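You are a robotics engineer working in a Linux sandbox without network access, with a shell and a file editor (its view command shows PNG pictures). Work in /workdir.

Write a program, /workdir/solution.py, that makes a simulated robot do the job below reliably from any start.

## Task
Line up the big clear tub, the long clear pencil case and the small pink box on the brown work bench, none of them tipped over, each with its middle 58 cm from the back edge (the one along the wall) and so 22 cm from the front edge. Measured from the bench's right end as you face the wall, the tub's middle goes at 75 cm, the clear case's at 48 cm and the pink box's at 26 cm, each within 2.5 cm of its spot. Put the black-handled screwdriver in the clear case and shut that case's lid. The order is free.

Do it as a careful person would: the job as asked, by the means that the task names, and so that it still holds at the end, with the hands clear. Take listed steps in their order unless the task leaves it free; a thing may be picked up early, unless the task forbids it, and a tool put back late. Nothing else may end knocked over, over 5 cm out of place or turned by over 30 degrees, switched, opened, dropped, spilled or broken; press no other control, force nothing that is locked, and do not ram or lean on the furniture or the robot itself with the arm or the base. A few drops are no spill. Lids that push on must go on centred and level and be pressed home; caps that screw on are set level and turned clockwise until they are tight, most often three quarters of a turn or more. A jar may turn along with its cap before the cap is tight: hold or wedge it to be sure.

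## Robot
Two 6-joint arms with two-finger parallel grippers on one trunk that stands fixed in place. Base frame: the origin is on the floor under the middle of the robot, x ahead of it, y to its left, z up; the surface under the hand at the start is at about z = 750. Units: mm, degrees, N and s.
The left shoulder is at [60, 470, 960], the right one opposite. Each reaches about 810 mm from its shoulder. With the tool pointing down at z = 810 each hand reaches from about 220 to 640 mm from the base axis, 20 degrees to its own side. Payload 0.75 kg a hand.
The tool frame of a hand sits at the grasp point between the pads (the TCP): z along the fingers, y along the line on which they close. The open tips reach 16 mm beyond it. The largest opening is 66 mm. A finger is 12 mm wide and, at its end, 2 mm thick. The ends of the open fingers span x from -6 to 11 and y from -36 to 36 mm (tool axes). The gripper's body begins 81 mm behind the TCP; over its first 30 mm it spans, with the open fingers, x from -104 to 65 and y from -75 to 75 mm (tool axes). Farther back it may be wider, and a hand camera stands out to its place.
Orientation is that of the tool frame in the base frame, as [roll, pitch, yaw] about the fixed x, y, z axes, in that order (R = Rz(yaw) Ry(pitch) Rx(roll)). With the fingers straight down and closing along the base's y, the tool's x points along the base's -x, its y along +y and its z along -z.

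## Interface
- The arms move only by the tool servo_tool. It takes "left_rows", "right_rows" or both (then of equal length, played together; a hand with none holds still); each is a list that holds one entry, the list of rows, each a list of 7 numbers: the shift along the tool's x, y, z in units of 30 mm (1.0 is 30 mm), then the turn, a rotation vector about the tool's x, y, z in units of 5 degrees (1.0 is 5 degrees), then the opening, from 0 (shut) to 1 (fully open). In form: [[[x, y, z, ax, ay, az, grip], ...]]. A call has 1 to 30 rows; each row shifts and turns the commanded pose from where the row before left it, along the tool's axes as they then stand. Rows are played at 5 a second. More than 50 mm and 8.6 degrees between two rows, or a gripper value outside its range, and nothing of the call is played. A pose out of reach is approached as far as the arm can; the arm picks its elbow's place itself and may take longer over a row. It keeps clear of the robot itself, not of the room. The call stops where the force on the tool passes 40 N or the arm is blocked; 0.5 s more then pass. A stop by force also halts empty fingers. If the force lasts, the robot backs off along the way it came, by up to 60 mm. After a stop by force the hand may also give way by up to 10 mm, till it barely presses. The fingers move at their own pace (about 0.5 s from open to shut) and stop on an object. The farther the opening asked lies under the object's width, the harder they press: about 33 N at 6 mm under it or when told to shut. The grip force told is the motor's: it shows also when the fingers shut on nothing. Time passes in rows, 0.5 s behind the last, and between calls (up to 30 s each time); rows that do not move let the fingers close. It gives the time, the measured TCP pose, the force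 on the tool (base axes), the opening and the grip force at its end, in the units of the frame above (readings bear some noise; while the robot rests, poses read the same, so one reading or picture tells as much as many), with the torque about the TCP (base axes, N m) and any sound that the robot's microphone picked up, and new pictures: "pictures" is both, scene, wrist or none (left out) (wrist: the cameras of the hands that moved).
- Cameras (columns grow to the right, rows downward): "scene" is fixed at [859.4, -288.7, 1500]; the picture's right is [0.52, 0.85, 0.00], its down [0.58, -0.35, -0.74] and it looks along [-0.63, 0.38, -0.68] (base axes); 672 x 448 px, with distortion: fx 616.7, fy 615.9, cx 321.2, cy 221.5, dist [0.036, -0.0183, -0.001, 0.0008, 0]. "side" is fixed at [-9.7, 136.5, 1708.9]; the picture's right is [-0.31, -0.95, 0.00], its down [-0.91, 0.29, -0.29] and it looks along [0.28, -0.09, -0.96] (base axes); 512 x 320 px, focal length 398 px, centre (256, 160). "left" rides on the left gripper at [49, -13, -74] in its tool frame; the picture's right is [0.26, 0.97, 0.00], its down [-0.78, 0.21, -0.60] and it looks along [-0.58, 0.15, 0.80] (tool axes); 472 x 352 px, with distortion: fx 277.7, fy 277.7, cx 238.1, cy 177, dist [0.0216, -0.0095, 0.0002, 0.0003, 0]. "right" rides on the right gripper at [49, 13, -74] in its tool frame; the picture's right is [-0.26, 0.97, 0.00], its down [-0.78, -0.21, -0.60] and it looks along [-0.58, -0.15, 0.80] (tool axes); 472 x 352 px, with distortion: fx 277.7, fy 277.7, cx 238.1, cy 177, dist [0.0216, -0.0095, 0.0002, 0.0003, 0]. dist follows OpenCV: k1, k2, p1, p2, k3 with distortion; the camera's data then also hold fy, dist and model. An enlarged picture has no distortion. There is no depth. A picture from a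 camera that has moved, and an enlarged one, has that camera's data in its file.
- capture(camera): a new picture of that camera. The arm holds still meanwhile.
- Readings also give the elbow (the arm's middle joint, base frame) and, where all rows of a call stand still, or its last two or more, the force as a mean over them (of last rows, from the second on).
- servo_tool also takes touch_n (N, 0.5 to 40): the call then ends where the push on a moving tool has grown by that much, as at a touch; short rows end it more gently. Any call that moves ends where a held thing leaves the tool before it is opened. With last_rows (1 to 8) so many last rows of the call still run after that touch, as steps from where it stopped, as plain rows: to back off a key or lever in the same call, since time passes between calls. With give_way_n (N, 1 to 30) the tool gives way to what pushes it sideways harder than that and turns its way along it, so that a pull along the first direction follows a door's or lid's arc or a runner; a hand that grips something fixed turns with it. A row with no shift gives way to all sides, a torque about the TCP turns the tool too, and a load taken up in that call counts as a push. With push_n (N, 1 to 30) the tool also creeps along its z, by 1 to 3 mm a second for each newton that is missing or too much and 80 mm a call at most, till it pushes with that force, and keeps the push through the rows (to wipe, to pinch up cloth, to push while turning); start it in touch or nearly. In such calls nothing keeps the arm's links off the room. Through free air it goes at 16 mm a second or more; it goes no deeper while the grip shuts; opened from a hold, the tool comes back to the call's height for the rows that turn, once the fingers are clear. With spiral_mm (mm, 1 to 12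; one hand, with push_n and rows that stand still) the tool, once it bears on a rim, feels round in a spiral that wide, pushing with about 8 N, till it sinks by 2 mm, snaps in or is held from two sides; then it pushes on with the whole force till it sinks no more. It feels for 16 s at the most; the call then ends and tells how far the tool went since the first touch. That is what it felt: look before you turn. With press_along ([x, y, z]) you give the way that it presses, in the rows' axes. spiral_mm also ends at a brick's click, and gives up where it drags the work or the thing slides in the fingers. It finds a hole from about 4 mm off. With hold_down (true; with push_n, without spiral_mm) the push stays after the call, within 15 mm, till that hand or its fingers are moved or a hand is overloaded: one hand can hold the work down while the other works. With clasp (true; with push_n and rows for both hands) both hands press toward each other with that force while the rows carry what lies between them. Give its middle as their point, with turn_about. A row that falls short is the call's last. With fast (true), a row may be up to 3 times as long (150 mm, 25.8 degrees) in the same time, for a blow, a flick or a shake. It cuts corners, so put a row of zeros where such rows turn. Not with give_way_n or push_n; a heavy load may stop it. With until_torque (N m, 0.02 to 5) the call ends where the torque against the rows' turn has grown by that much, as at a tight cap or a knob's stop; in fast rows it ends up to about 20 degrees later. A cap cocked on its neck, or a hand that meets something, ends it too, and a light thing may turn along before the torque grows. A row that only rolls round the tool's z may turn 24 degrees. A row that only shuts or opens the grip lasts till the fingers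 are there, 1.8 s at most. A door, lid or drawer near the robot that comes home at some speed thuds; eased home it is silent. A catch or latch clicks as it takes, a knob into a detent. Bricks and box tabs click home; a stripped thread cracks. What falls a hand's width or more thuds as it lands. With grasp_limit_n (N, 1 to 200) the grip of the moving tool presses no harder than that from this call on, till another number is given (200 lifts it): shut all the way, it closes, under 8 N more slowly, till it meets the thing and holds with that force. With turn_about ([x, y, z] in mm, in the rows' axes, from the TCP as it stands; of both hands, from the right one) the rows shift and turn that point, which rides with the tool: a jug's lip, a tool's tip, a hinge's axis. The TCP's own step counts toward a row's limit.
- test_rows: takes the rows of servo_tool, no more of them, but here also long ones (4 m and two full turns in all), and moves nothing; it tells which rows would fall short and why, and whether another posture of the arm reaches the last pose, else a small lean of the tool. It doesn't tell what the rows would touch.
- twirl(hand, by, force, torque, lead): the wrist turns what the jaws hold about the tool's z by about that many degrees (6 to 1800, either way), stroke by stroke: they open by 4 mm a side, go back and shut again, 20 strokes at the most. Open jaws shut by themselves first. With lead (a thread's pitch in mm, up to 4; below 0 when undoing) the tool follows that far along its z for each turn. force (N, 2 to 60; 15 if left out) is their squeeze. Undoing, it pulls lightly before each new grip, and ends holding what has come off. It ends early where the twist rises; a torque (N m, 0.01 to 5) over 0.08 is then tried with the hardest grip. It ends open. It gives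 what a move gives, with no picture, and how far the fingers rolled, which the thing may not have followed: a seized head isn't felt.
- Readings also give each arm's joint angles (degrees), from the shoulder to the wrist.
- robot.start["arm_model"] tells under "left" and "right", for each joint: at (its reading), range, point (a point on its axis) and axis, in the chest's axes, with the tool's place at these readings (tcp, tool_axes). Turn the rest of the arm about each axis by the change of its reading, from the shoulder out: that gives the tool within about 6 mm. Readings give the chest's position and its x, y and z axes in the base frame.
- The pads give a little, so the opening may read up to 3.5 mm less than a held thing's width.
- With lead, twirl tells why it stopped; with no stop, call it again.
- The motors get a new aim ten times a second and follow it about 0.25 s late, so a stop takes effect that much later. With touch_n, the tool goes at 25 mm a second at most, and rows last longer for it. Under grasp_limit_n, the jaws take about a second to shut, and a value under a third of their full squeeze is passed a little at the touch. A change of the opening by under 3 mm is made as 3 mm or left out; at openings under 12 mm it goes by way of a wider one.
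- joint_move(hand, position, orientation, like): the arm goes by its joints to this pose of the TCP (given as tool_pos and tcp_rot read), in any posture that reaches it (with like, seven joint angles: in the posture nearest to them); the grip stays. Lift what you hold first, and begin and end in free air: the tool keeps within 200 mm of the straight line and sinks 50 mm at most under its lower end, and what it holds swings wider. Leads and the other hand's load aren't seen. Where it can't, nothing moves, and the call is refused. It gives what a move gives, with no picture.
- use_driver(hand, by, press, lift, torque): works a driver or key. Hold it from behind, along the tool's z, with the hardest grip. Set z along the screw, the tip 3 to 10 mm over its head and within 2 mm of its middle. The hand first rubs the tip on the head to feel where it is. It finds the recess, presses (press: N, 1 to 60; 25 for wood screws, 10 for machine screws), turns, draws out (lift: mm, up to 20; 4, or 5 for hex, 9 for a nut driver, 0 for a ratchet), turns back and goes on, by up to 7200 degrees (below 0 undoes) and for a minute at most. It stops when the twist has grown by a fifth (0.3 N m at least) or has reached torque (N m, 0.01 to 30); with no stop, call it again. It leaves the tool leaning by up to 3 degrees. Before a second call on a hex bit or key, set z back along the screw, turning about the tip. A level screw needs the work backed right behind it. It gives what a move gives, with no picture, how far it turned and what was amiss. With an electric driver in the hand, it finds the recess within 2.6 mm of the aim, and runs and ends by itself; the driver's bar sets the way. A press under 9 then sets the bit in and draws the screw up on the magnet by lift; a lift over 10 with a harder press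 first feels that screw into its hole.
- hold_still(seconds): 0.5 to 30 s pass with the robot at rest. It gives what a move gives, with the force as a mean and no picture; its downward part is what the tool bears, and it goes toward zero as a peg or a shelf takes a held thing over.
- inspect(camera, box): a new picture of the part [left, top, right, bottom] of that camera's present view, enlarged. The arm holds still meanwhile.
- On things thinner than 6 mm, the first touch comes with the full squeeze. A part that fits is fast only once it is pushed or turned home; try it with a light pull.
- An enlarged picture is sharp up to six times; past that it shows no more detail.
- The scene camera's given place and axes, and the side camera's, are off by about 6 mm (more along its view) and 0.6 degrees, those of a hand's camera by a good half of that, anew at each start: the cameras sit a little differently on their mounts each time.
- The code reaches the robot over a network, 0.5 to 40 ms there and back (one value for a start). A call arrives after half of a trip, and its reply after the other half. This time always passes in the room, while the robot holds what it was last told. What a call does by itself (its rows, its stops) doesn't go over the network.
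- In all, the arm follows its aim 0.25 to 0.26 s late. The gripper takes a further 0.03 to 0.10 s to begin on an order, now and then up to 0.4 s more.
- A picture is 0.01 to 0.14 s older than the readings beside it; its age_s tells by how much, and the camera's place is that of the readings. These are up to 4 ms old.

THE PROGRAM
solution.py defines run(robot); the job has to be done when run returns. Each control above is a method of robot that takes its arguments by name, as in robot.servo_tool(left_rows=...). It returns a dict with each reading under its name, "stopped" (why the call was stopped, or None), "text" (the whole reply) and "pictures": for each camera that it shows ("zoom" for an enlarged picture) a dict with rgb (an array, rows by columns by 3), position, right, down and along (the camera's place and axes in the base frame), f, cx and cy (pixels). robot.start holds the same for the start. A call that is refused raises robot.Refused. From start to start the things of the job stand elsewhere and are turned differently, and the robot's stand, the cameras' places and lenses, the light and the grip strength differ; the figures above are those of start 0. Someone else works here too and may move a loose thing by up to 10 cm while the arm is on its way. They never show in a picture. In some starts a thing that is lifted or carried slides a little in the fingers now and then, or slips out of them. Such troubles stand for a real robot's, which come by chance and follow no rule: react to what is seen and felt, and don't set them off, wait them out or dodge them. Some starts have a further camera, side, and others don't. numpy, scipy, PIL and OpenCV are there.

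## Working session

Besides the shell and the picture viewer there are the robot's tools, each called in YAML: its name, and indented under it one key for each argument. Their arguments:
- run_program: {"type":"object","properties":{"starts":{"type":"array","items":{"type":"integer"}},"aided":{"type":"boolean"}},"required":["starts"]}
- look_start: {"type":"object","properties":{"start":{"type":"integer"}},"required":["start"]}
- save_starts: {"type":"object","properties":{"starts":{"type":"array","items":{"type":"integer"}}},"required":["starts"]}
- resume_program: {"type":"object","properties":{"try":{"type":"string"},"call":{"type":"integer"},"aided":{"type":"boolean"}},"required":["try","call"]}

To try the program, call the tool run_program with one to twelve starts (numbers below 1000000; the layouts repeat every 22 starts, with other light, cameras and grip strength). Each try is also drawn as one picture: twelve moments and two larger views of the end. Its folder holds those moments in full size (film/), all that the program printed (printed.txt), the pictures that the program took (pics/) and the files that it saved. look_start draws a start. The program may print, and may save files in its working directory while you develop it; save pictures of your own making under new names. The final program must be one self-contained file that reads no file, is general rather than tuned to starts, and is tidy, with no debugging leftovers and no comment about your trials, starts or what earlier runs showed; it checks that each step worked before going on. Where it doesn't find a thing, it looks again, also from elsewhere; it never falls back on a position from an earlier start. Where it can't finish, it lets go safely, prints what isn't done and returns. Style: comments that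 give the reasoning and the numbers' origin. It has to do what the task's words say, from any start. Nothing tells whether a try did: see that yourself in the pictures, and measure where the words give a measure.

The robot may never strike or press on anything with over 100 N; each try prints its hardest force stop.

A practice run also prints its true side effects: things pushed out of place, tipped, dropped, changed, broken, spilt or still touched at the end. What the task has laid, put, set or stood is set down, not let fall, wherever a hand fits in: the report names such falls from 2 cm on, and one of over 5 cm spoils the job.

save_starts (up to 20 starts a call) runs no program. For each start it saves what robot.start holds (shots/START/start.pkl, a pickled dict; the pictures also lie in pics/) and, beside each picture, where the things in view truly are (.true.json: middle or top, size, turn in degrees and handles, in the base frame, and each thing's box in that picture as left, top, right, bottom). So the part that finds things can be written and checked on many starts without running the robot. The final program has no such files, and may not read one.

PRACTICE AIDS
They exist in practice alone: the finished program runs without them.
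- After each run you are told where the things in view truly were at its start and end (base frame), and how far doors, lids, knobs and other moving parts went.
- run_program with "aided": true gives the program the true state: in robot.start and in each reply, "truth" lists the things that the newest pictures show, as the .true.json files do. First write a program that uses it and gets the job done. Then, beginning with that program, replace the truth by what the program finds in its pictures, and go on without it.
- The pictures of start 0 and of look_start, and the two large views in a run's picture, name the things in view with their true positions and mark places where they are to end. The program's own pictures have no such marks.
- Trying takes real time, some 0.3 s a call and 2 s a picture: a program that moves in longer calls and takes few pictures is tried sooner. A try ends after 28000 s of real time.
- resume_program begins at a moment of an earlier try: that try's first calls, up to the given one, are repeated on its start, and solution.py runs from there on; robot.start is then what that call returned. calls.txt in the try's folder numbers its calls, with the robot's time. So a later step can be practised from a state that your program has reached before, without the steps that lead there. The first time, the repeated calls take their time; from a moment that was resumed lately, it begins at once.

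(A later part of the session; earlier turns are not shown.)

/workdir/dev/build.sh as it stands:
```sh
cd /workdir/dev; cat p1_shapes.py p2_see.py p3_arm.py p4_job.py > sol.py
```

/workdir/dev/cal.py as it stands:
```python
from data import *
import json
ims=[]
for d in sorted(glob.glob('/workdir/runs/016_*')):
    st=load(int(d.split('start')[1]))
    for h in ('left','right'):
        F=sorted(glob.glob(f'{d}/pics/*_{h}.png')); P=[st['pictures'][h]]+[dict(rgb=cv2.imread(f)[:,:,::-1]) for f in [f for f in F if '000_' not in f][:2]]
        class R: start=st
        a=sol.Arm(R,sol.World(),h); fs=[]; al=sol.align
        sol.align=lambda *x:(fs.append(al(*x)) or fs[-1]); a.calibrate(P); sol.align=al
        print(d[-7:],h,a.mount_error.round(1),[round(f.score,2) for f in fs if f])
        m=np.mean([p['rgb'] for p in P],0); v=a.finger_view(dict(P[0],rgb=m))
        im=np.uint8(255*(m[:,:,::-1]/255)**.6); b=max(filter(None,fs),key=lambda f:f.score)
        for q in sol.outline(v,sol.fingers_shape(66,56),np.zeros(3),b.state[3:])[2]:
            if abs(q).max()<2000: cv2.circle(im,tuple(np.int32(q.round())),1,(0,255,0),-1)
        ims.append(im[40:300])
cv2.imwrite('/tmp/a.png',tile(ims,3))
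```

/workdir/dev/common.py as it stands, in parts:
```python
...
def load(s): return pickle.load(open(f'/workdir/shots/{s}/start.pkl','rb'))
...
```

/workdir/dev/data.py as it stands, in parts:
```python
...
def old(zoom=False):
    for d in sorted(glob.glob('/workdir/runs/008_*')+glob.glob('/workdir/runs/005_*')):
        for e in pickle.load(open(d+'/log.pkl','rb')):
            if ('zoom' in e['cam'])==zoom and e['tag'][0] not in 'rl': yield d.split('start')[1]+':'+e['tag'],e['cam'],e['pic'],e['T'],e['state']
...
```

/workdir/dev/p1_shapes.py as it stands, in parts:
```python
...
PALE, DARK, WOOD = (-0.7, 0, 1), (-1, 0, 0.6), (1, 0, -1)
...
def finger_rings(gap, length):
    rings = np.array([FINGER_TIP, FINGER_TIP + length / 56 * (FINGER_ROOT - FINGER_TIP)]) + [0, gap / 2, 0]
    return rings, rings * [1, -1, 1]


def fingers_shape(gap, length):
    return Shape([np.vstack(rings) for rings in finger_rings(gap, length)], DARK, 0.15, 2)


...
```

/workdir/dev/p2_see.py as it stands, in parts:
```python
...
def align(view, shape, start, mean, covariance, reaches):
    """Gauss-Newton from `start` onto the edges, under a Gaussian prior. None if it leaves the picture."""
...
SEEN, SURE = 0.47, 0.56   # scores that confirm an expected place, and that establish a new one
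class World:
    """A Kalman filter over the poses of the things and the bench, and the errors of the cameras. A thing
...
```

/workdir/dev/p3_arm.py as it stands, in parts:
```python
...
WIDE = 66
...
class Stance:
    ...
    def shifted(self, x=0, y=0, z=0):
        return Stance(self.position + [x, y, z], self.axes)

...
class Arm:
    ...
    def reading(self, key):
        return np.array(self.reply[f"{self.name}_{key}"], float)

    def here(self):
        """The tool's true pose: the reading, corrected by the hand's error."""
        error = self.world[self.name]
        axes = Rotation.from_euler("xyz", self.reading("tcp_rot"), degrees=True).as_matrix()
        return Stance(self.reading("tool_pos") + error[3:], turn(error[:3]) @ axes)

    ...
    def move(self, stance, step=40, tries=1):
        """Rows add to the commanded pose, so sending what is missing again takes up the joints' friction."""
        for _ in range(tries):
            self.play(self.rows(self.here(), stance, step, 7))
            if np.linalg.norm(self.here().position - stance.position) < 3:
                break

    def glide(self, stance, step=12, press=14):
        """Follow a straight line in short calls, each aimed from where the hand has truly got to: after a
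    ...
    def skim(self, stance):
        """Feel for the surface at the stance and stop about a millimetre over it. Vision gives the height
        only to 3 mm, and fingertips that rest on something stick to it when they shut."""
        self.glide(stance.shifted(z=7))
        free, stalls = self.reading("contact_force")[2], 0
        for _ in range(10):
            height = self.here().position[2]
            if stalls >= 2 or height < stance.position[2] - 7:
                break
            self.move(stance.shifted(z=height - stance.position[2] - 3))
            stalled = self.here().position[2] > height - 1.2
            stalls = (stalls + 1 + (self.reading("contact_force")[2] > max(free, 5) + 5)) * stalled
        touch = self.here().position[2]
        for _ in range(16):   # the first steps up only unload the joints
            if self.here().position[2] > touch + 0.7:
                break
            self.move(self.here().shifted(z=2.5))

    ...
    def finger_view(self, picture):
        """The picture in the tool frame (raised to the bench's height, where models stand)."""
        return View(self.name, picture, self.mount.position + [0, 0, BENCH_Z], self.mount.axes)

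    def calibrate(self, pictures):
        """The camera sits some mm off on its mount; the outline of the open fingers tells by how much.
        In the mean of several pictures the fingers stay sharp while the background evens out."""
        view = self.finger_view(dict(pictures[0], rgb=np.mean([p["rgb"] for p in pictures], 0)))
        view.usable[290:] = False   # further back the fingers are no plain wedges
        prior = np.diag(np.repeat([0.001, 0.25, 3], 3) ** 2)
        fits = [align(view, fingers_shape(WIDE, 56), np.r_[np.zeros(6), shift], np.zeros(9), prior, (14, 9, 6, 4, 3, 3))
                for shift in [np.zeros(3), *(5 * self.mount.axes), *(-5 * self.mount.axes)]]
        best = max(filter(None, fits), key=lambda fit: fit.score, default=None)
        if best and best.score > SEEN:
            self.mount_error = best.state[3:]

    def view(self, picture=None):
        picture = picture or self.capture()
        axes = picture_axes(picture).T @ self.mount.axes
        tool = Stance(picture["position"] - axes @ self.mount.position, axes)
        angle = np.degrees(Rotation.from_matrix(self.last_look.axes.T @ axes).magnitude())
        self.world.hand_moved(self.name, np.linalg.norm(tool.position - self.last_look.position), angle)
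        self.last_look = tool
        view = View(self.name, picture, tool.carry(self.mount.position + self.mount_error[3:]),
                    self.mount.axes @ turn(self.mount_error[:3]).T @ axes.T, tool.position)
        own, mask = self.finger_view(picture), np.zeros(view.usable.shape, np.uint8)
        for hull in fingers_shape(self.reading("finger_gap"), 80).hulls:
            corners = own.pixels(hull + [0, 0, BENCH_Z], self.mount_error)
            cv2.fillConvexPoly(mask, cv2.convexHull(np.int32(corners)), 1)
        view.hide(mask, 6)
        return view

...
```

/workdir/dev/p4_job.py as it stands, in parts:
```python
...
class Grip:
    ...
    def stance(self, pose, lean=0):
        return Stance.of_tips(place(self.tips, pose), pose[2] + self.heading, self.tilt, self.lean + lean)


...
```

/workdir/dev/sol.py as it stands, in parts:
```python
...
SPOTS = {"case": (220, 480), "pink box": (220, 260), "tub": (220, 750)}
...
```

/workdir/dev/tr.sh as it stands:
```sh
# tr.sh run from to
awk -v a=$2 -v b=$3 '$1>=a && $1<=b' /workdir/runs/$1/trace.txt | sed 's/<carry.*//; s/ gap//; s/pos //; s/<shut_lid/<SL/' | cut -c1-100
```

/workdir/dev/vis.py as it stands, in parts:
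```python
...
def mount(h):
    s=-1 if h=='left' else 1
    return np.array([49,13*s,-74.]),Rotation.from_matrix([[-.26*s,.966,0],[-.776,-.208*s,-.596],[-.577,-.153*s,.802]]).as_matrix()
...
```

View /tmp/a.png

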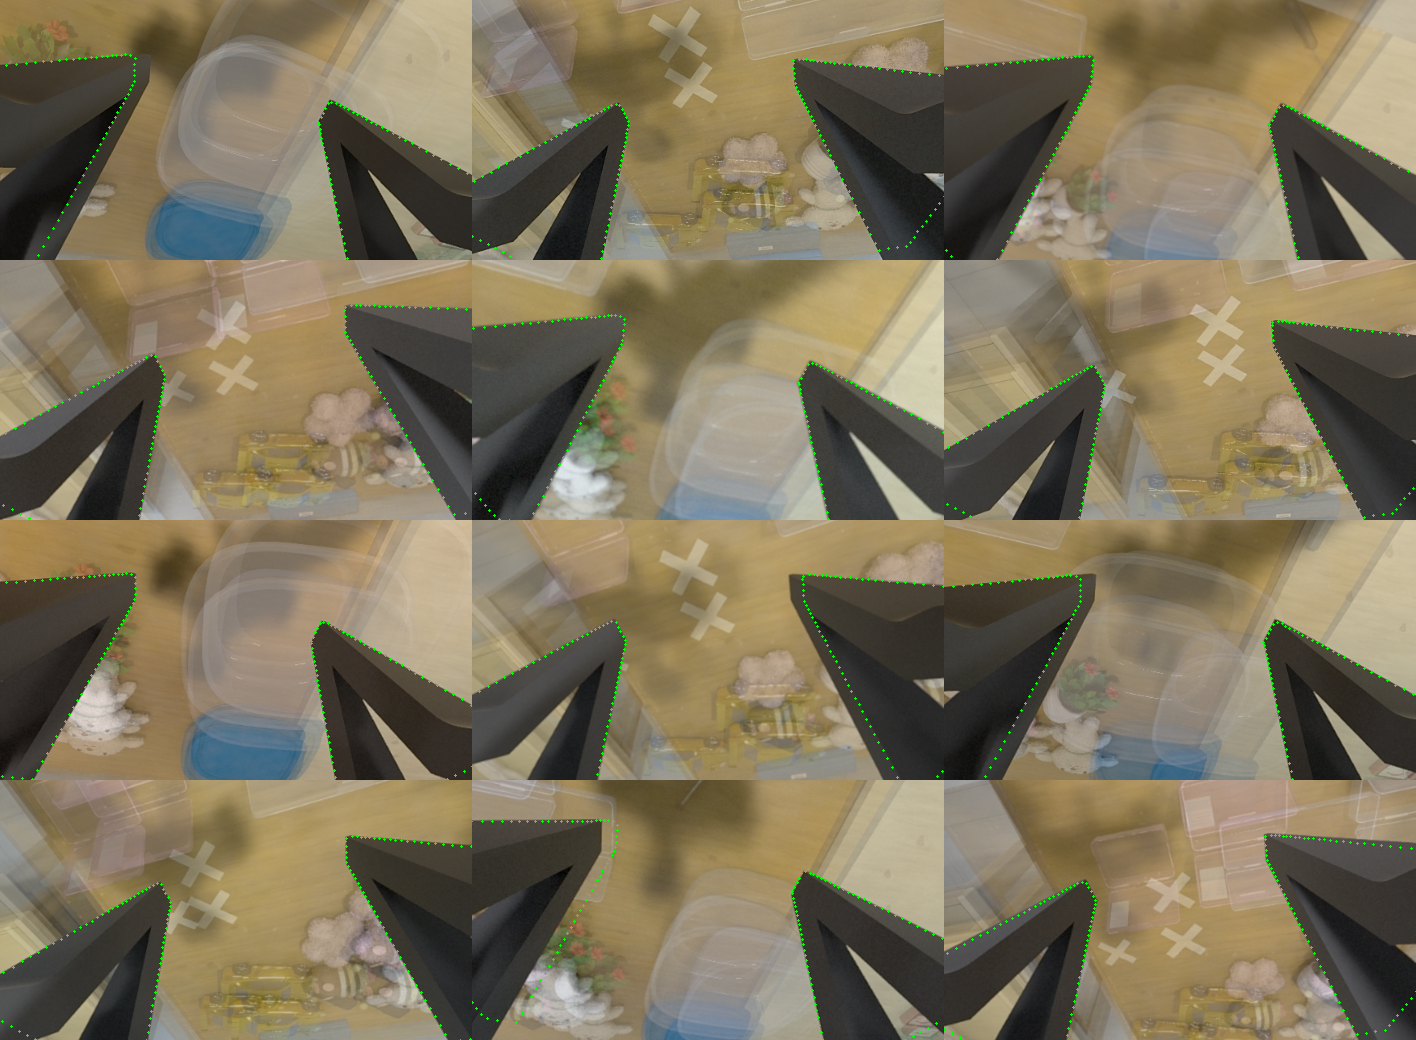

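```bash
cd /workdir && python - <<'E'
p='dev/p3_arm.py'; s=open(p).read()
a=s.index('    def calibrate('); b=s.index('    def view(self')
s=s[:a]+'''    def calibrate(self, pictures):
        """The camera sits some mm off on its mount; the outline of the open fingers tells by how much. In
        the brightest of several pictures only the fingers stay dark, and a floor hides their inner edges."""
        brightest = np.max([picture["rgb"].max(2, keepdims=True) for picture in pictures], 0)
        view = self.finger_view(dict(pictures[0], rgb=np.maximum(brightest, 65).repeat(3, 2)))
        view.usable[290:] = False   # further back the fingers are no plain wedges
        shape, prior = fingers_shape(WIDE, 56), np.diag(np.repeat([0.001, 0.25, 3], 3) ** 2)
        fits = [align(view, shape, np.r_[np.zeros(6), shift @ self.mount.axes], np.zeros(9), prior, (14, 9, 6, 4, 3, 3))
                for shift in np.array(list(product((-4, 0, 4), (-4, 0, 4), (-7, 0, 7))))]
        best = max(filter(None, fits), key=lambda fit: fit.score, default=None)
        if best and best.score > SURE:
            self.mount_error = best.state[3:]

'''+s[b:]
s=s.replace('''        self.glide(stance.shifted(z=7))
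        free, stalls = self.reading("contact_force")[2], 0
        for _ in range(10):
            height = self.here().position[2]
            if stalls >= 2 or height < stance.position[2] - 7:
                break
            self.move(stance.shifted(z=height - stance.position[2] - 3))
            stalled = self.here().position[2] > height - 1.2
            stalls = (stalls + 1 + (self.reading("contact_force")[2] > max(free, 5) + 5)) * stalled
''','''        self.glide(stance.shifted(z=9))
        stalls = 0
        for _ in range(10):
            height = self.here().position[2]
            if stalls == 2 or self.reading("contact_force")[2] > 12 or height < stance.position[2] - 7:
                break
            self.move(stance.shifted(z=height - stance.position[2] - 3))
            stalls = stalls + 1 if self.here().position[2] > height - 1.2 else 0
''')
open(p,'w').write(s)
p='dev/p1_shapes.py'; s=open(p).read()
s=s.replace("finger_rings(gap, length)], DARK, 0.15, 2)","finger_rings(gap, length)], (-1, 0, 0), 0.15, 2)")
open(p,'w').write(s)
E
sh dev/build.sh; cd dev; python cal.py | sed 's/np.float64//g' | sed 's/\[(.*//' ; cat > cal2.py <<'E'
from data import *
o=[]
for s in range(40):
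    st=load(s)
    for h in ('left','right'):
        class R: start=st
        a=sol.Arm(R,sol.World(),h); fs=[]; al=sol.align
        sol.align=lambda *x:(fs.append(al(*x)) or fs[-1]); a.calibrate([st['pictures'][h]]); sol.align=al
        o.append([max(f.score for f in fs if f),*a.mount.axes@a.mount_error[3:],*a.mount_error[:3]])
o=np.array(o); print(np.sort(o[:,0]).round(2)); print(o.mean(0).round(2),o.std(0).round(2),abs(o).max(0).round(1))
E
python cal2.py; cd ..; sh dev/tr.sh 016_start8 121 250
```

```text
_start0 left [ 0.1  0.1 -0.1  2.2 -0.4 -4.9] 
_start0 right [-0.   0.   0.   4.1  1.9 -6. ] 
_start1 left [ 0.1  0.1 -0.2  0.6 -1.   0.3] 
_start1 right [-0.1 -0.1  0.1 -0.6 -4.9 -0.8] 
start10 left [ 0.  -0.  -0.   0.7 -1.8 -1.2] 
start10 right [-0.1  0.1  0.   3.9  0.2 -3.3] 
_start3 left [ 0.  -0.1 -0.3  2.1  3.5 -1.5] 
_start3 right [-0.3  0.   0.2  2.4  2.6 -6.7] 
_start6 left [-0.  -0.2 -0.1  2.5 -0.9 -4.5] 
_start6 right [ 0.1  0.1  0.   3.2 -5.2 -2. ] 
_start8 left [-0.3 -0.   0.1 -4.2  3.7  3.2] 
_start8 right [-0.1  0.2  0.1  1.2  2.2 -5.1] 
[0.41 0.52 0.53 0.54 0.55 0.55 0.56 0.56 0.57 0.57 0.57 0.57 0.58 0.58
 0.58 0.58 0.58 0.59 0.59 0.6  0.6  0.61 0.61 0.61 0.61 0.61 0.61 0.61
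 0.62 0.63 0.63 0.63 0.64 0.64 0.64 0.64 0.65 0.66 0.66 0.66 0.66 0.67
 0.67 0.67 0.67 0.69 0.7  0.7  0.7  0.71 0.71 0.71 0.71 0.72 0.73 0.74
 0.75 0.76 0.76 0.77 0.78 0.78 0.79 0.79 0.79 0.8  0.8  0.8  0.82 0.82
 0.83 0.84 0.84 0.84 0.84 0.84 0.85 0.85 0.86 0.87]
[ 0.68 -0.22  0.22 -2.54  0.02  0.04 -0.06] [0.1  1.99 1.81 3.91 0.11 0.1  0.16] [ 0.9  5.9  4.5 11.8  0.3  0.3  0.5]
121 l 1r 3 488 2 775 rot 173 7 89 F 16 -20 8 15.3  glide<bring
122 l 1r 3 487 4 775 rot 174 7 90 F -18 18 5 15.3  glide<bring
123 l 1r 0 488 6 774 rot 174 6 90 F -4 4 6 26.1  grip<release
124 l 2r 12 485 8 775 rot 175 6 90 F -16 17 0 26.3  glide<rise
125 l 2r 13 486 7 776 rot 175 6 90 F -7 7 -3 26.3  glide<rise
126 l 2r 12 486 8 778 rot 175 6 90 F -4 3 -6 26.3  glide<rise
127 l 2r 12 490 4 789 rot 174 6 90 F 19 -21 -5 26.3  glide<rise
128 l 2r 12 489 5 800 rot 174 6 90 F 8 -8 -6 26.3  glide<rise
129 l 1r 4 487 6 803 rot 174 6 90 F 10 -11 -6 26.3  glide<rise
130 l 3r 111 486 7 841 rot 174 6 90 F -1 1 -6 26.3  rise
131 l 2r 72 486 7 854 rot 174 7 90 F 8 -9 -6 26.3  rise
132 l 2r 60 484 8 857 rot 175 6 90 F -1 0 -7 26.3  rise
133 l 2r 57 483 10 865 rot 175 6 90 F 0 0 -6 26.3  rise<travel<rest
134 l 2r 48 483 10 872 rot 174 6 90 F 0 1 -7 26.3  rise<travel<rest
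135 l 2r 41 482 11 881 rot 174 6 90 F 3 -4 -6 26.3  rise<travel<rest
136 l 16r 469 294 460 1054 rot 179 0 -179 F 10 -1 4 66.0  travel<rest<alone
137 r 10r 443 446 -64 938 rot -180 12 -158 F -13 -14 -3 65.6  travel<find
139 r 1r 32 428 -40 925 rot -180 12 -156 F -6 -8 2 65.6  travel<find
141 r 6r 47 394 -69 890 rot -179 24 178 F 11 18 -4 65.6  travel<approach<take
142 r 1r 3 394 -70 887 rot -180 26 178 F 12 17 -4 65.6  travel<approach<take
144 r 5r 107 478 -117 868 rot 176 26 176 F -12 -11 3 65.6  approach<take<SL
145 r 1r 20 481 -118 848 rot 178 26 177 F -12 -10 3 65.6  approach<take<SL
147 r 2r 30 484 -118 818 rot 178 25 178 F -11 -11 4 65.6  approach<take<SL
149 r 2r 15 484 -118 804 rot 179 25 178 F -6 -5 4 35.6  take<SL
150 r 2r 12 485 -118 794 rot 178 25 177 F 1 2 6 35.6  glide<take<SL
151 r 2r 12 483 -120 783 rot 179 25 178 F 2 2 6 35.6  glide<take<SL
152 r 2r 12 482 -120 771 rot 179 25 177 F -2 -2 7 35.6  glide<take<SL
153 r 1r 0 483 -120 771 rot 179 25 177 F -10 -13 7 1.8  grip<take<SL
154 l 10r 440 411 74 892 rot 176 24 165 F -8 14 0 66.0  travel<SL
155 l 1r 25 407 60 872 rot 177 24 164 F -6 11 3 66.0  travel<SL
157 l 5r 164 567 50 878 rot -179 24 169 F -22 19 -1 0.0  shut_lid
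158 l 1r 9 572 46 884 rot -178 25 169 F -22 21 -1 0.0  shut_lid
159 l 3r 20 574 46 868 rot -178 25 169 F 5 -4 4 0.0  glide<SL
160 l 3r 20 570 47 846 rot -179 24 169 F 6 -5 4 0.0  glide<SL
161 l 3r 20 570 44 831 rot -179 25 169 F 1 -2 5 0.0  glide<SL
162 l 1r 4 573 43 828 rot -179 26 169 F 18 -16 9 0.0  glide<SL
163 l 1r 4 571 45 828 rot -178 26 169 F 23 -21 8 0.0  glide<SL
164 l 3r 16 561 50 828 rot -179 24 170 F 25 -18 7 0.0  glide<SL
165 l 3r 17 551 51 832 rot -179 25 170 F 22 -14 10 0.0  glide<SL
166 l 3r 18 542 49 835 rot -179 25 169 F 19 -6 15 0.0  glide<SL
167 l 3r 19 514 34 819 rot -178 24 168 F 13 -9 10 0.0  glide<SL
168 l 2r 14 505 42 819 rot -178 24 170 F 23 -21 2 0.0  glide<SL
169 l 2r 9 505 44 819 rot -179 24 168 F 20 -18 0 0.0  glide<SL
170 l 2r 8 504 46 820 rot -180 24 168 F 7 -8 -4 0.0  glide<SL
171 r 1r 0 480 -114 771 rot 179 25 179 F -1 3 5 22.1  grip<release<SL
172 r 2r 9 479 -115 771 rot 179 24 179 F 11 13 -2 22.3  glide<SL
173 r 2r 9 478 -119 771 rot -180 24 178 F 11 10 -7 22.2  glide<SL
174 r 2r 11 477 -120 772 rot -179 24 179 F 10 11 -7 22.0  glide<SL
175 r 2r 12 479 -115 782 rot 179 25 179 F 10 10 -8 22.0  glide<SL
176 r 2r 9 479 -112 792 rot 179 25 179 F 13 13 -8 22.0  glide<SL
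177 r 1r 6 475 -113 798 rot 179 25 180 F 13 14 -9 22.0  glide<SL
178 r 3r 20 463 -127 809 rot 180 25 180 F 12 14 -7 22.0  glide<SL
179 r 3r 19 460 -142 817 rot 179 25 179 F 11 14 -7 22.0  glide<SL
180 r 3r 94 456 -146 906 rot 179 25 180 F 0 0 -9 22.0  rise<travel<rest
181 r 9r 373 283 -459 1014 rot 177 2 177 F 12 0 3 66.0  travel<rest<SL
182 l 2r 9 493 47 806 rot -180 24 169 F 17 -18 -6 0.0  glide<SL
183 l 1r 6 489 43 808 rot -179 25 169 F 16 -17 -5 0.0  glide<SL
184 l 2r 9 484 43 802 rot -179 25 169 F 15 -18 -6 0.0  glide<SL
185 l 2r 9 482 42 799 rot -178 25 169 F 9 -9 -4 0.0  glide<SL
186 l 2r 9 481 42 798 rot -178 26 169 F 11 -14 0 0.0  glide<SL
187 l 2r 9 477 43 797 rot -178 25 169 F 0 2 2 0.0  glide<SL
188 l 2r 9 477 42 796 rot -178 25 169 F 1 0 5 0.0  glide<SL
189 l 2r 9 477 42 796 rot -178 26 169 F -2 1 12 0.0  glide<SL
190 l 2r 8 477 42 796 rot -178 25 169 F -1 2 6 0.0  glide<rise<SL
191 l 2r 8 475 43 796 rot -179 25 169 F -2 2 3 0.0  glide<rise<SL
192 l 2r 8 475 44 796 rot -179 25 169 F 4 -4 0 0.0  glide<rise<SL
193 l 2r 8 475 45 796 rot -179 24 169 F -1 2 -3 0.0  glide<rise<SL
194 l 2r 9 477 43 799 rot -179 25 169 F 12 -16 -6 0.0  glide<rise<SL
195 l 3r 115 475 46 908 rot -179 25 168 F -1 1 -7 0.0  rise<SL
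196 l 11r 469 290 464 1023 rot -177 0 -178 F 9 0 3 66.0  travel<rest<alone
197 r 10r 439 444 -67 930 rot 180 11 -159 F -14 -15 -4 66.0  travel<find
199 r 3r 42 411 -56 898 rot 180 18 -149 F 14 17 -3 66.0  travel<approach<drag_case
200 r 1r 13 408 -53 911 rot 179 21 -149 F 14 17 -1 66.0  travel<approach<drag_case
202 r 4r 83 468 -12 888 rot 178 23 -150 F -14 -17 -1 66.0  approach<drag_case<to_spot
203 r 1r 22 471 -18 869 rot 179 21 -150 F -16 -18 0 66.0  approach<drag_case<to_spot
205 r 2r 36 470 -16 837 rot 178 21 -149 F 1 3 4 66.0  approach<drag_case<to_spot
206 r 1r 5 466 -21 825 rot 178 20 -149 F 7 7 2 66.0  approach<drag_case<to_spot
208 r 1r 0 466 -21 824 rot 178 20 -150 F 1 2 1 0.0  grip<drag_case<to_spot
209 r 2r 9 468 -18 823 rot 178 22 -150 F 0 0 6 0.0  glide<drag_case<to_spot
210 r 2r 10 468 -20 815 rot 178 22 -150 F 2 2 6 0.0  glide<drag_case<to_spot
211 r 2r 9 465 -21 802 rot 179 21 -149 F -14 -17 3 0.0  glide<drag_case<to_spot
212 r 2r 9 467 -18 796 rot 178 21 -150 F -12 -14 6 0.0  glide<drag_case<to_spot
213 r 1r 7 469 -15 796 rot 178 22 -150 F -11 -14 11 0.0  glide<drag_case<to_spot
214 r 1r 8 470 -14 796 rot 178 22 -150 F -2 -3 12 0.0  glide<drag_case<to_spot
215 r 2r 12 475 -12 796 rot 177 22 -150 F -16 -13 12 0.0  drag_case<to_spot
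216 r 2r 8 475 -14 796 rot 178 22 -150 F -14 -12 9 0.0  glide<rise<drag_case
217 r 2r 8 475 -15 796 rot 178 22 -149 F 13 17 6 0.0  glide<rise<drag_case
218 r 2r 8 475 -16 796 rot 178 22 -149 F 13 15 1 0.0  glide<rise<drag_case
219 r 2r 9 474 -16 796 rot 178 22 -149 F 16 18 -2 0.0  glide<rise<drag_case
220 r 2r 9 472 -17 797 rot 178 21 -150 F 2 0 -6 0.0  glide<rise<drag_case
221 r 3r 118 468 -21 906 rot 178 21 -150 F 0 2 -7 0.0  rise<drag_case<to_spot
222 r 2r 58 430 -52 930 rot 178 12 -152 F 17 17 -1 66.0  travel<find
224 r 2r 33 400 -62 919 rot -180 21 -150 F 11 15 -2 66.0  travel<approach<drag_case
225 r 1r 7 399 -59 920 rot 180 22 -150 F 3 0 -1 66.0  travel<approach<drag_case
227 r 4r 100 471 -12 882 rot 179 24 -149 F -14 -17 0 66.0  approach<drag_case<to_spot
228 r 1r 19 473 -16 869 rot 180 23 -149 F 1 2 6 66.0  approach<drag_case<to_spot
230 r 2r 36 474 -14 832 rot 179 22 -149 F 1 3 4 66.0  approach<drag_case<to_spot
231 r 1r 4 470 -16 826 rot 179 21 -149 F 5 7 3 66.0  approach<drag_case<to_spot
233 r 1r 0 469 -17 824 rot 179 21 -149 F 1 3 2 0.0  grip<drag_case<to_spot
234 r 2r 9 472 -16 823 rot 179 22 -149 F -6 -5 5 0.0  glide<drag_case<to_spot
235 r 2r 9 472 -16 815 rot 178 22 -150 F 2 2 6 0.0  glide<drag_case<to_spot
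236 r 2r 9 470 -17 804 rot 179 22 -149 F -4 -6 5 0.0  glide<drag_case<to_spot
237 r 2r 9 471 -14 797 rot 179 22 -149 F -13 -15 8 0.0  glide<drag_case<to_spot
238 r 1r 7 473 -11 796 rot 178 22 -149 F -6 -6 10 0.0  glide<drag_case<to_spot
239 r 1r 7 473 -10 796 rot 178 23 -149 F 0 -1 13 0.0  glide<drag_case<to_spot
240 r 2r 12 476 -11 796 rot 178 23 -149 F -14 -9 14 0.0  drag_case<to_spot
241 r 2r 9 476 -11 796 rot 178 23 -149 F -2 2 7 0.0  glide<rise<drag_case
242 r 2r 9 476 -15 796 rot 178 22 -149 F -4 -2 5 0.0  glide<rise<drag_case
243 r 2r 10 476 -17 796 rot 179 21 -149 F -1 0 1 0.0  glide<rise<drag_case
244 r 2r 10 477 -15 797 rot 178 22 -149 F 15 15 -2 0.0  glide<rise<drag_case
245 r 2r 9 475 -14 797 rot 178 22 -149 F 18 19 -6 0.0  glide<rise<drag_case
246 r 3r 118 470 -19 909 rot 178 22 -149 F 2 1 -7 0.0  rise<drag_case<to_spot
247 r 3r 58 431 -49 931 rot 178 12 -153 F 17 19 -2 66.0  travel<find
250 r 6r 179 375 -218 915 rot 178 1 -179 F 13 11 -2 66.0  travel<approach<take
```

View /tmp/a.png

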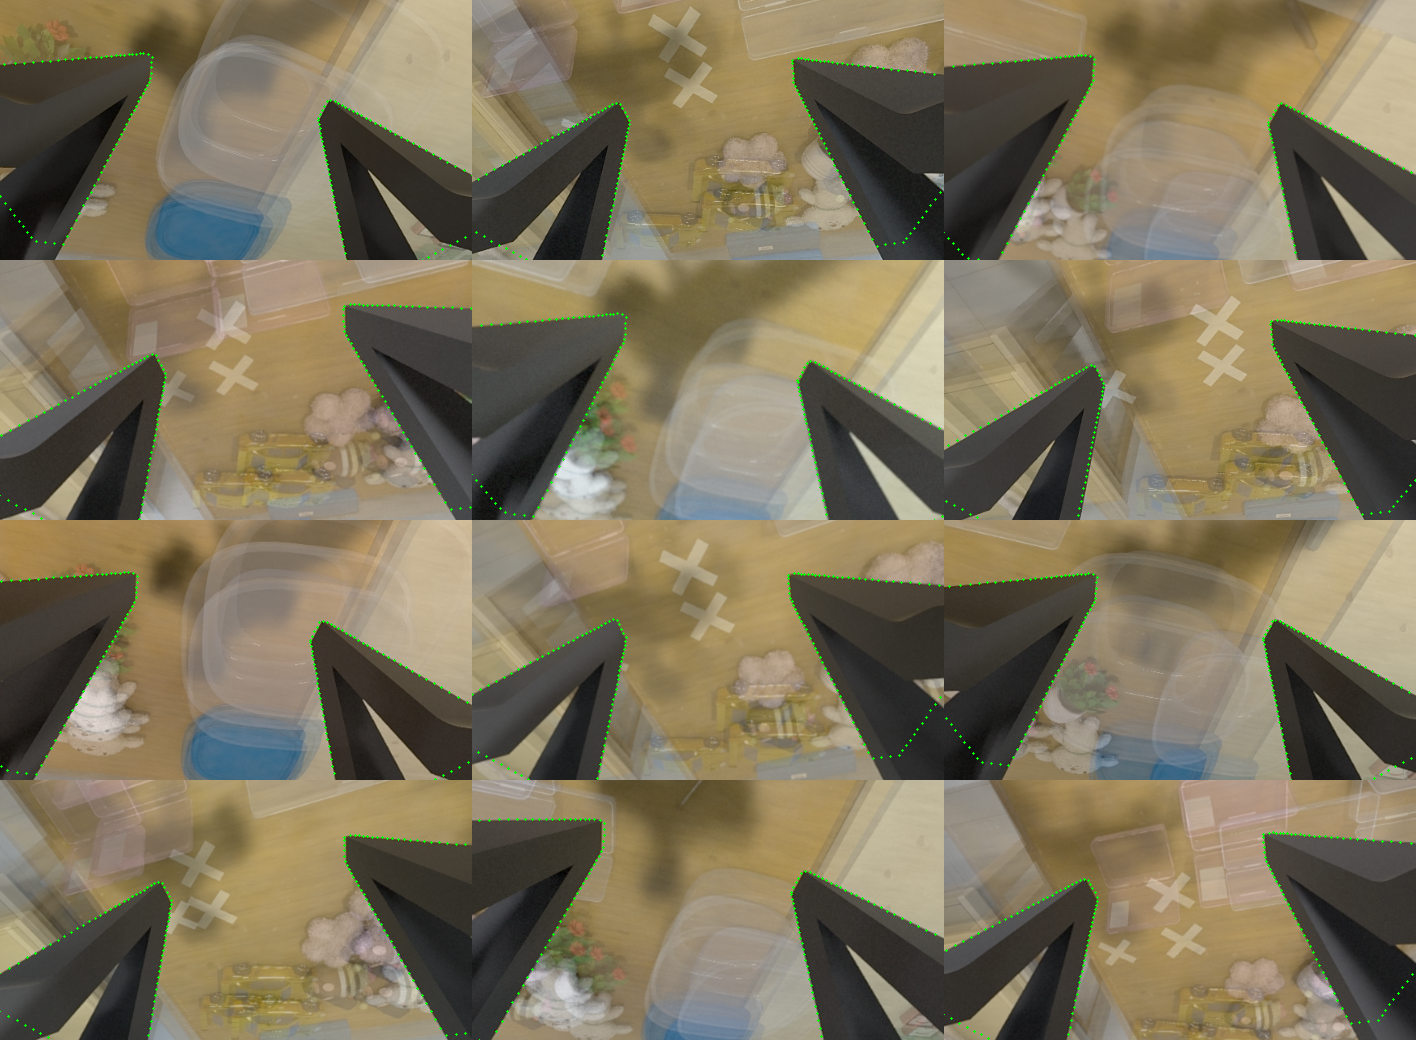

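```bash
cd /workdir/dev && cat > drift.py <<'E'
from data import *
for d in sorted(glob.glob(f'/workdir/runs/{sys.argv[1]}_*')):
    L=pickle.load(open(d+'/log.pkl','rb')); b=[e for e in L if e['name']=='bench'][-1]['truth']; last=None; o=[]
    for e in L:
        if e['name']==sys.argv[2] and e['fresh']:
            t=(e['truth']-b-[*sol.SPOTS[e['name']],0]).astype(int).tolist()+[int(e['lid'])]*(e['name']=='case')
            if t!=last: o.append(f"{e['n']}:{t}".replace(' ','')); last=t
    print(d.split('_')[-1],*o[1:])
E
python drift.py 016 case; python drift.py 016 'pink box'; python drift.py 016 tub; grep -E "plan|take|shut_lid" ../runs/016_start8/out.txt | head -8 | cut -c1-140; sh tr.sh 016_start8 57 73;  sh tr.sh 016_start8 108 122
```

```text
start0 76:[-6,3,0,115]
start1 80:[-2,5,0,114] 158:[-2,5,1,115] 200:[-8,4,0,0]
start10 77:[0,2,0,115] 135:[-2,3,-1,115] 154:[-2,5,0,115] 195:[-6,3,-1,0]
start3 46:[-28,96,-10,115] 94:[0,1,-1,115] 152:[-3,5,0,115] 173:[-3,6,-1,115] 210:[-18,-7,-3,0] 342:[-5,2,-2,0] 365:[1,4,-2,0]
start6 73:[-3,0,-1,115] 147:[-3,5,-1,115] 185:[-11,-1,0,0]
start8 73:[-8,-7,0,115] 138:[-11,-5,0,115] 156:[-11,-7,0,115] 198:[-29,4,8,0] 223:[-22,7,9,0] 248:[-15,9,9,0] 313:[-12,6,9,0] 337:[-9,1,9,0] 427:[-1,-2,8,0]
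start0
start1 225:[-50,-24,-2] 258:[2,5,1]
start10 231:[2,2,-1]
start3 250:[-4,-12,0] 287:[-3,1,-2]
start6 223:[-3,3,1]
start8 287:[-3,-10,2]
start0
start1 293:[-8,4,92]
start10 261:[-3,6,-89]
start3 318:[-2,-2,0]
start6 254:[-5,0,-90]
start8 368:[-14,-8,0] 401:[1,-5,0]
37 t=62 plan ('case', ('right tips[0, -96, 6] h0 t0 o36', 'bench', [220, 480, 0])) 8s
51 t=77 take ('case', 'right tips[0, -96, 6] h0 t0 o36', 'gap', 1.8, 'off', [1, -1, -1], 'Fz', 8) 
75 t=104 plan ('screwdriver', ('left tips[-20, 0, 1] h0 t10 o44', 'case', [1, 10, -90])) 8s
99 t=128 take ('screwdriver', 'left tips[-20, 0, 5] h0 t10 o44', 'gap', 17.4, 'off', [-1, 4, 0], 'Fz', -2) 
153 t=188 take ('case', 'right tips[-4, -96, 9] h0 t24 o36', 'gap', 1.8, 'off', [1, -1, 0], 'Fz', 7) 
195 t=235 shut_lid True 
249 t=296 plan ('pink box', ('right tips[0, 51, 6] h0 t0 o36', 'bench', [220, 260, 0])) 3s
264 t=315 take ('pink box', 'right tips[0, 51, 5] h0 t0 o36', 'gap', 1.8, 'off', [1, 1, 0], 'Fz', 6) 
57 r 3r 31 475 -125 780 rot -180 2 178 F -16 -13 3 1.8  sweep<bring
58 r 3r 26 501 -125 780 rot -179 2 177 F -18 -14 2 1.8  sweep<bring
59 r 1r 1 502 -124 780 rot -179 2 177 F -19 -14 2 1.8  sweep<bring
60 r 2r 10 502 -124 773 rot -179 2 177 F -4 -3 4 1.8  glide<bring
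61 r 1r 5 503 -122 768 rot -180 3 178 F 6 4 6 1.8  glide<bring
62 r 1r 2 503 -122 768 rot -180 3 178 F 10 7 6 1.8  glide<bring
63 r 1r 3 502 -123 768 rot -180 2 177 F 17 13 6 1.8  glide<bring
64 r 1r 0 500 -124 768 rot -180 2 177 F 10 7 6 21.9  grip<release
65 r 2r 12 497 -127 768 rot -179 1 177 F 12 8 -2 21.9  glide<rise
66 r 2r 13 496 -127 768 rot -178 1 177 F 15 11 -8 21.9  glide<rise
67 r 2r 13 497 -126 774 rot -179 1 177 F 7 6 -8 21.8  glide<rise
68 r 2r 13 500 -124 786 rot -180 2 177 F 2 0 -8 21.8  glide<rise
69 r 2r 12 499 -124 798 rot -180 2 177 F 0 1 -9 21.8  glide<rise
70 r 1r 5 500 -125 802 rot -180 2 177 F 0 0 -8 21.8  glide<rise
71 r 3r 110 499 -126 912 rot -180 2 177 F 2 0 -8 21.8  rise
72 r 6r 95 440 -50 926 rot -178 12 -158 F 19 22 2 65.6  travel<find
108 l 3r 29 422 75 804 rot 178 8 116 F -13 13 2 17.4  sweep<bring
109 l 3r 33 446 52 805 rot 178 8 108 F -15 14 1 17.4  sweep<bring
110 l 3r 31 467 29 803 rot 177 9 100 F -18 18 2 17.4  sweep<bring
111 l 3r 31 488 8 805 rot 176 9 92 F -22 22 0 16.8  sweep<bring
112 l 1r 2 488 7 805 rot 176 9 92 F -9 8 1 16.9  sweep<bring
114 l 2r 9 490 7 798 rot 174 7 90 F -20 22 0 16.9  bring
115 l 1r 5 487 4 794 rot 173 6 89 F 5 -5 2 16.9  bring
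116 l 2r 10 487 3 786 rot 173 6 89 F -10 11 3 16.9  glide<bring
117 l 2r 10 486 4 775 rot 173 6 89 F 11 -12 4 15.5  glide<bring
118 l 1r 3 486 3 775 rot 173 6 89 F -21 23 3 15.4  glide<bring
119 l 1r 2 487 2 776 rot 173 7 89 F -21 21 3 15.4  glide<bring
120 l 1r 2 488 2 775 rot 173 7 89 F 7 -8 7 15.4  glide<bring
121 l 1r 3 488 2 775 rot 173 7 89 F 16 -20 8 15.3  glide<bring
122 l 1r 3 487 4 775 rot 174 7 90 F -18 18 5 15.3  glide<bring
```

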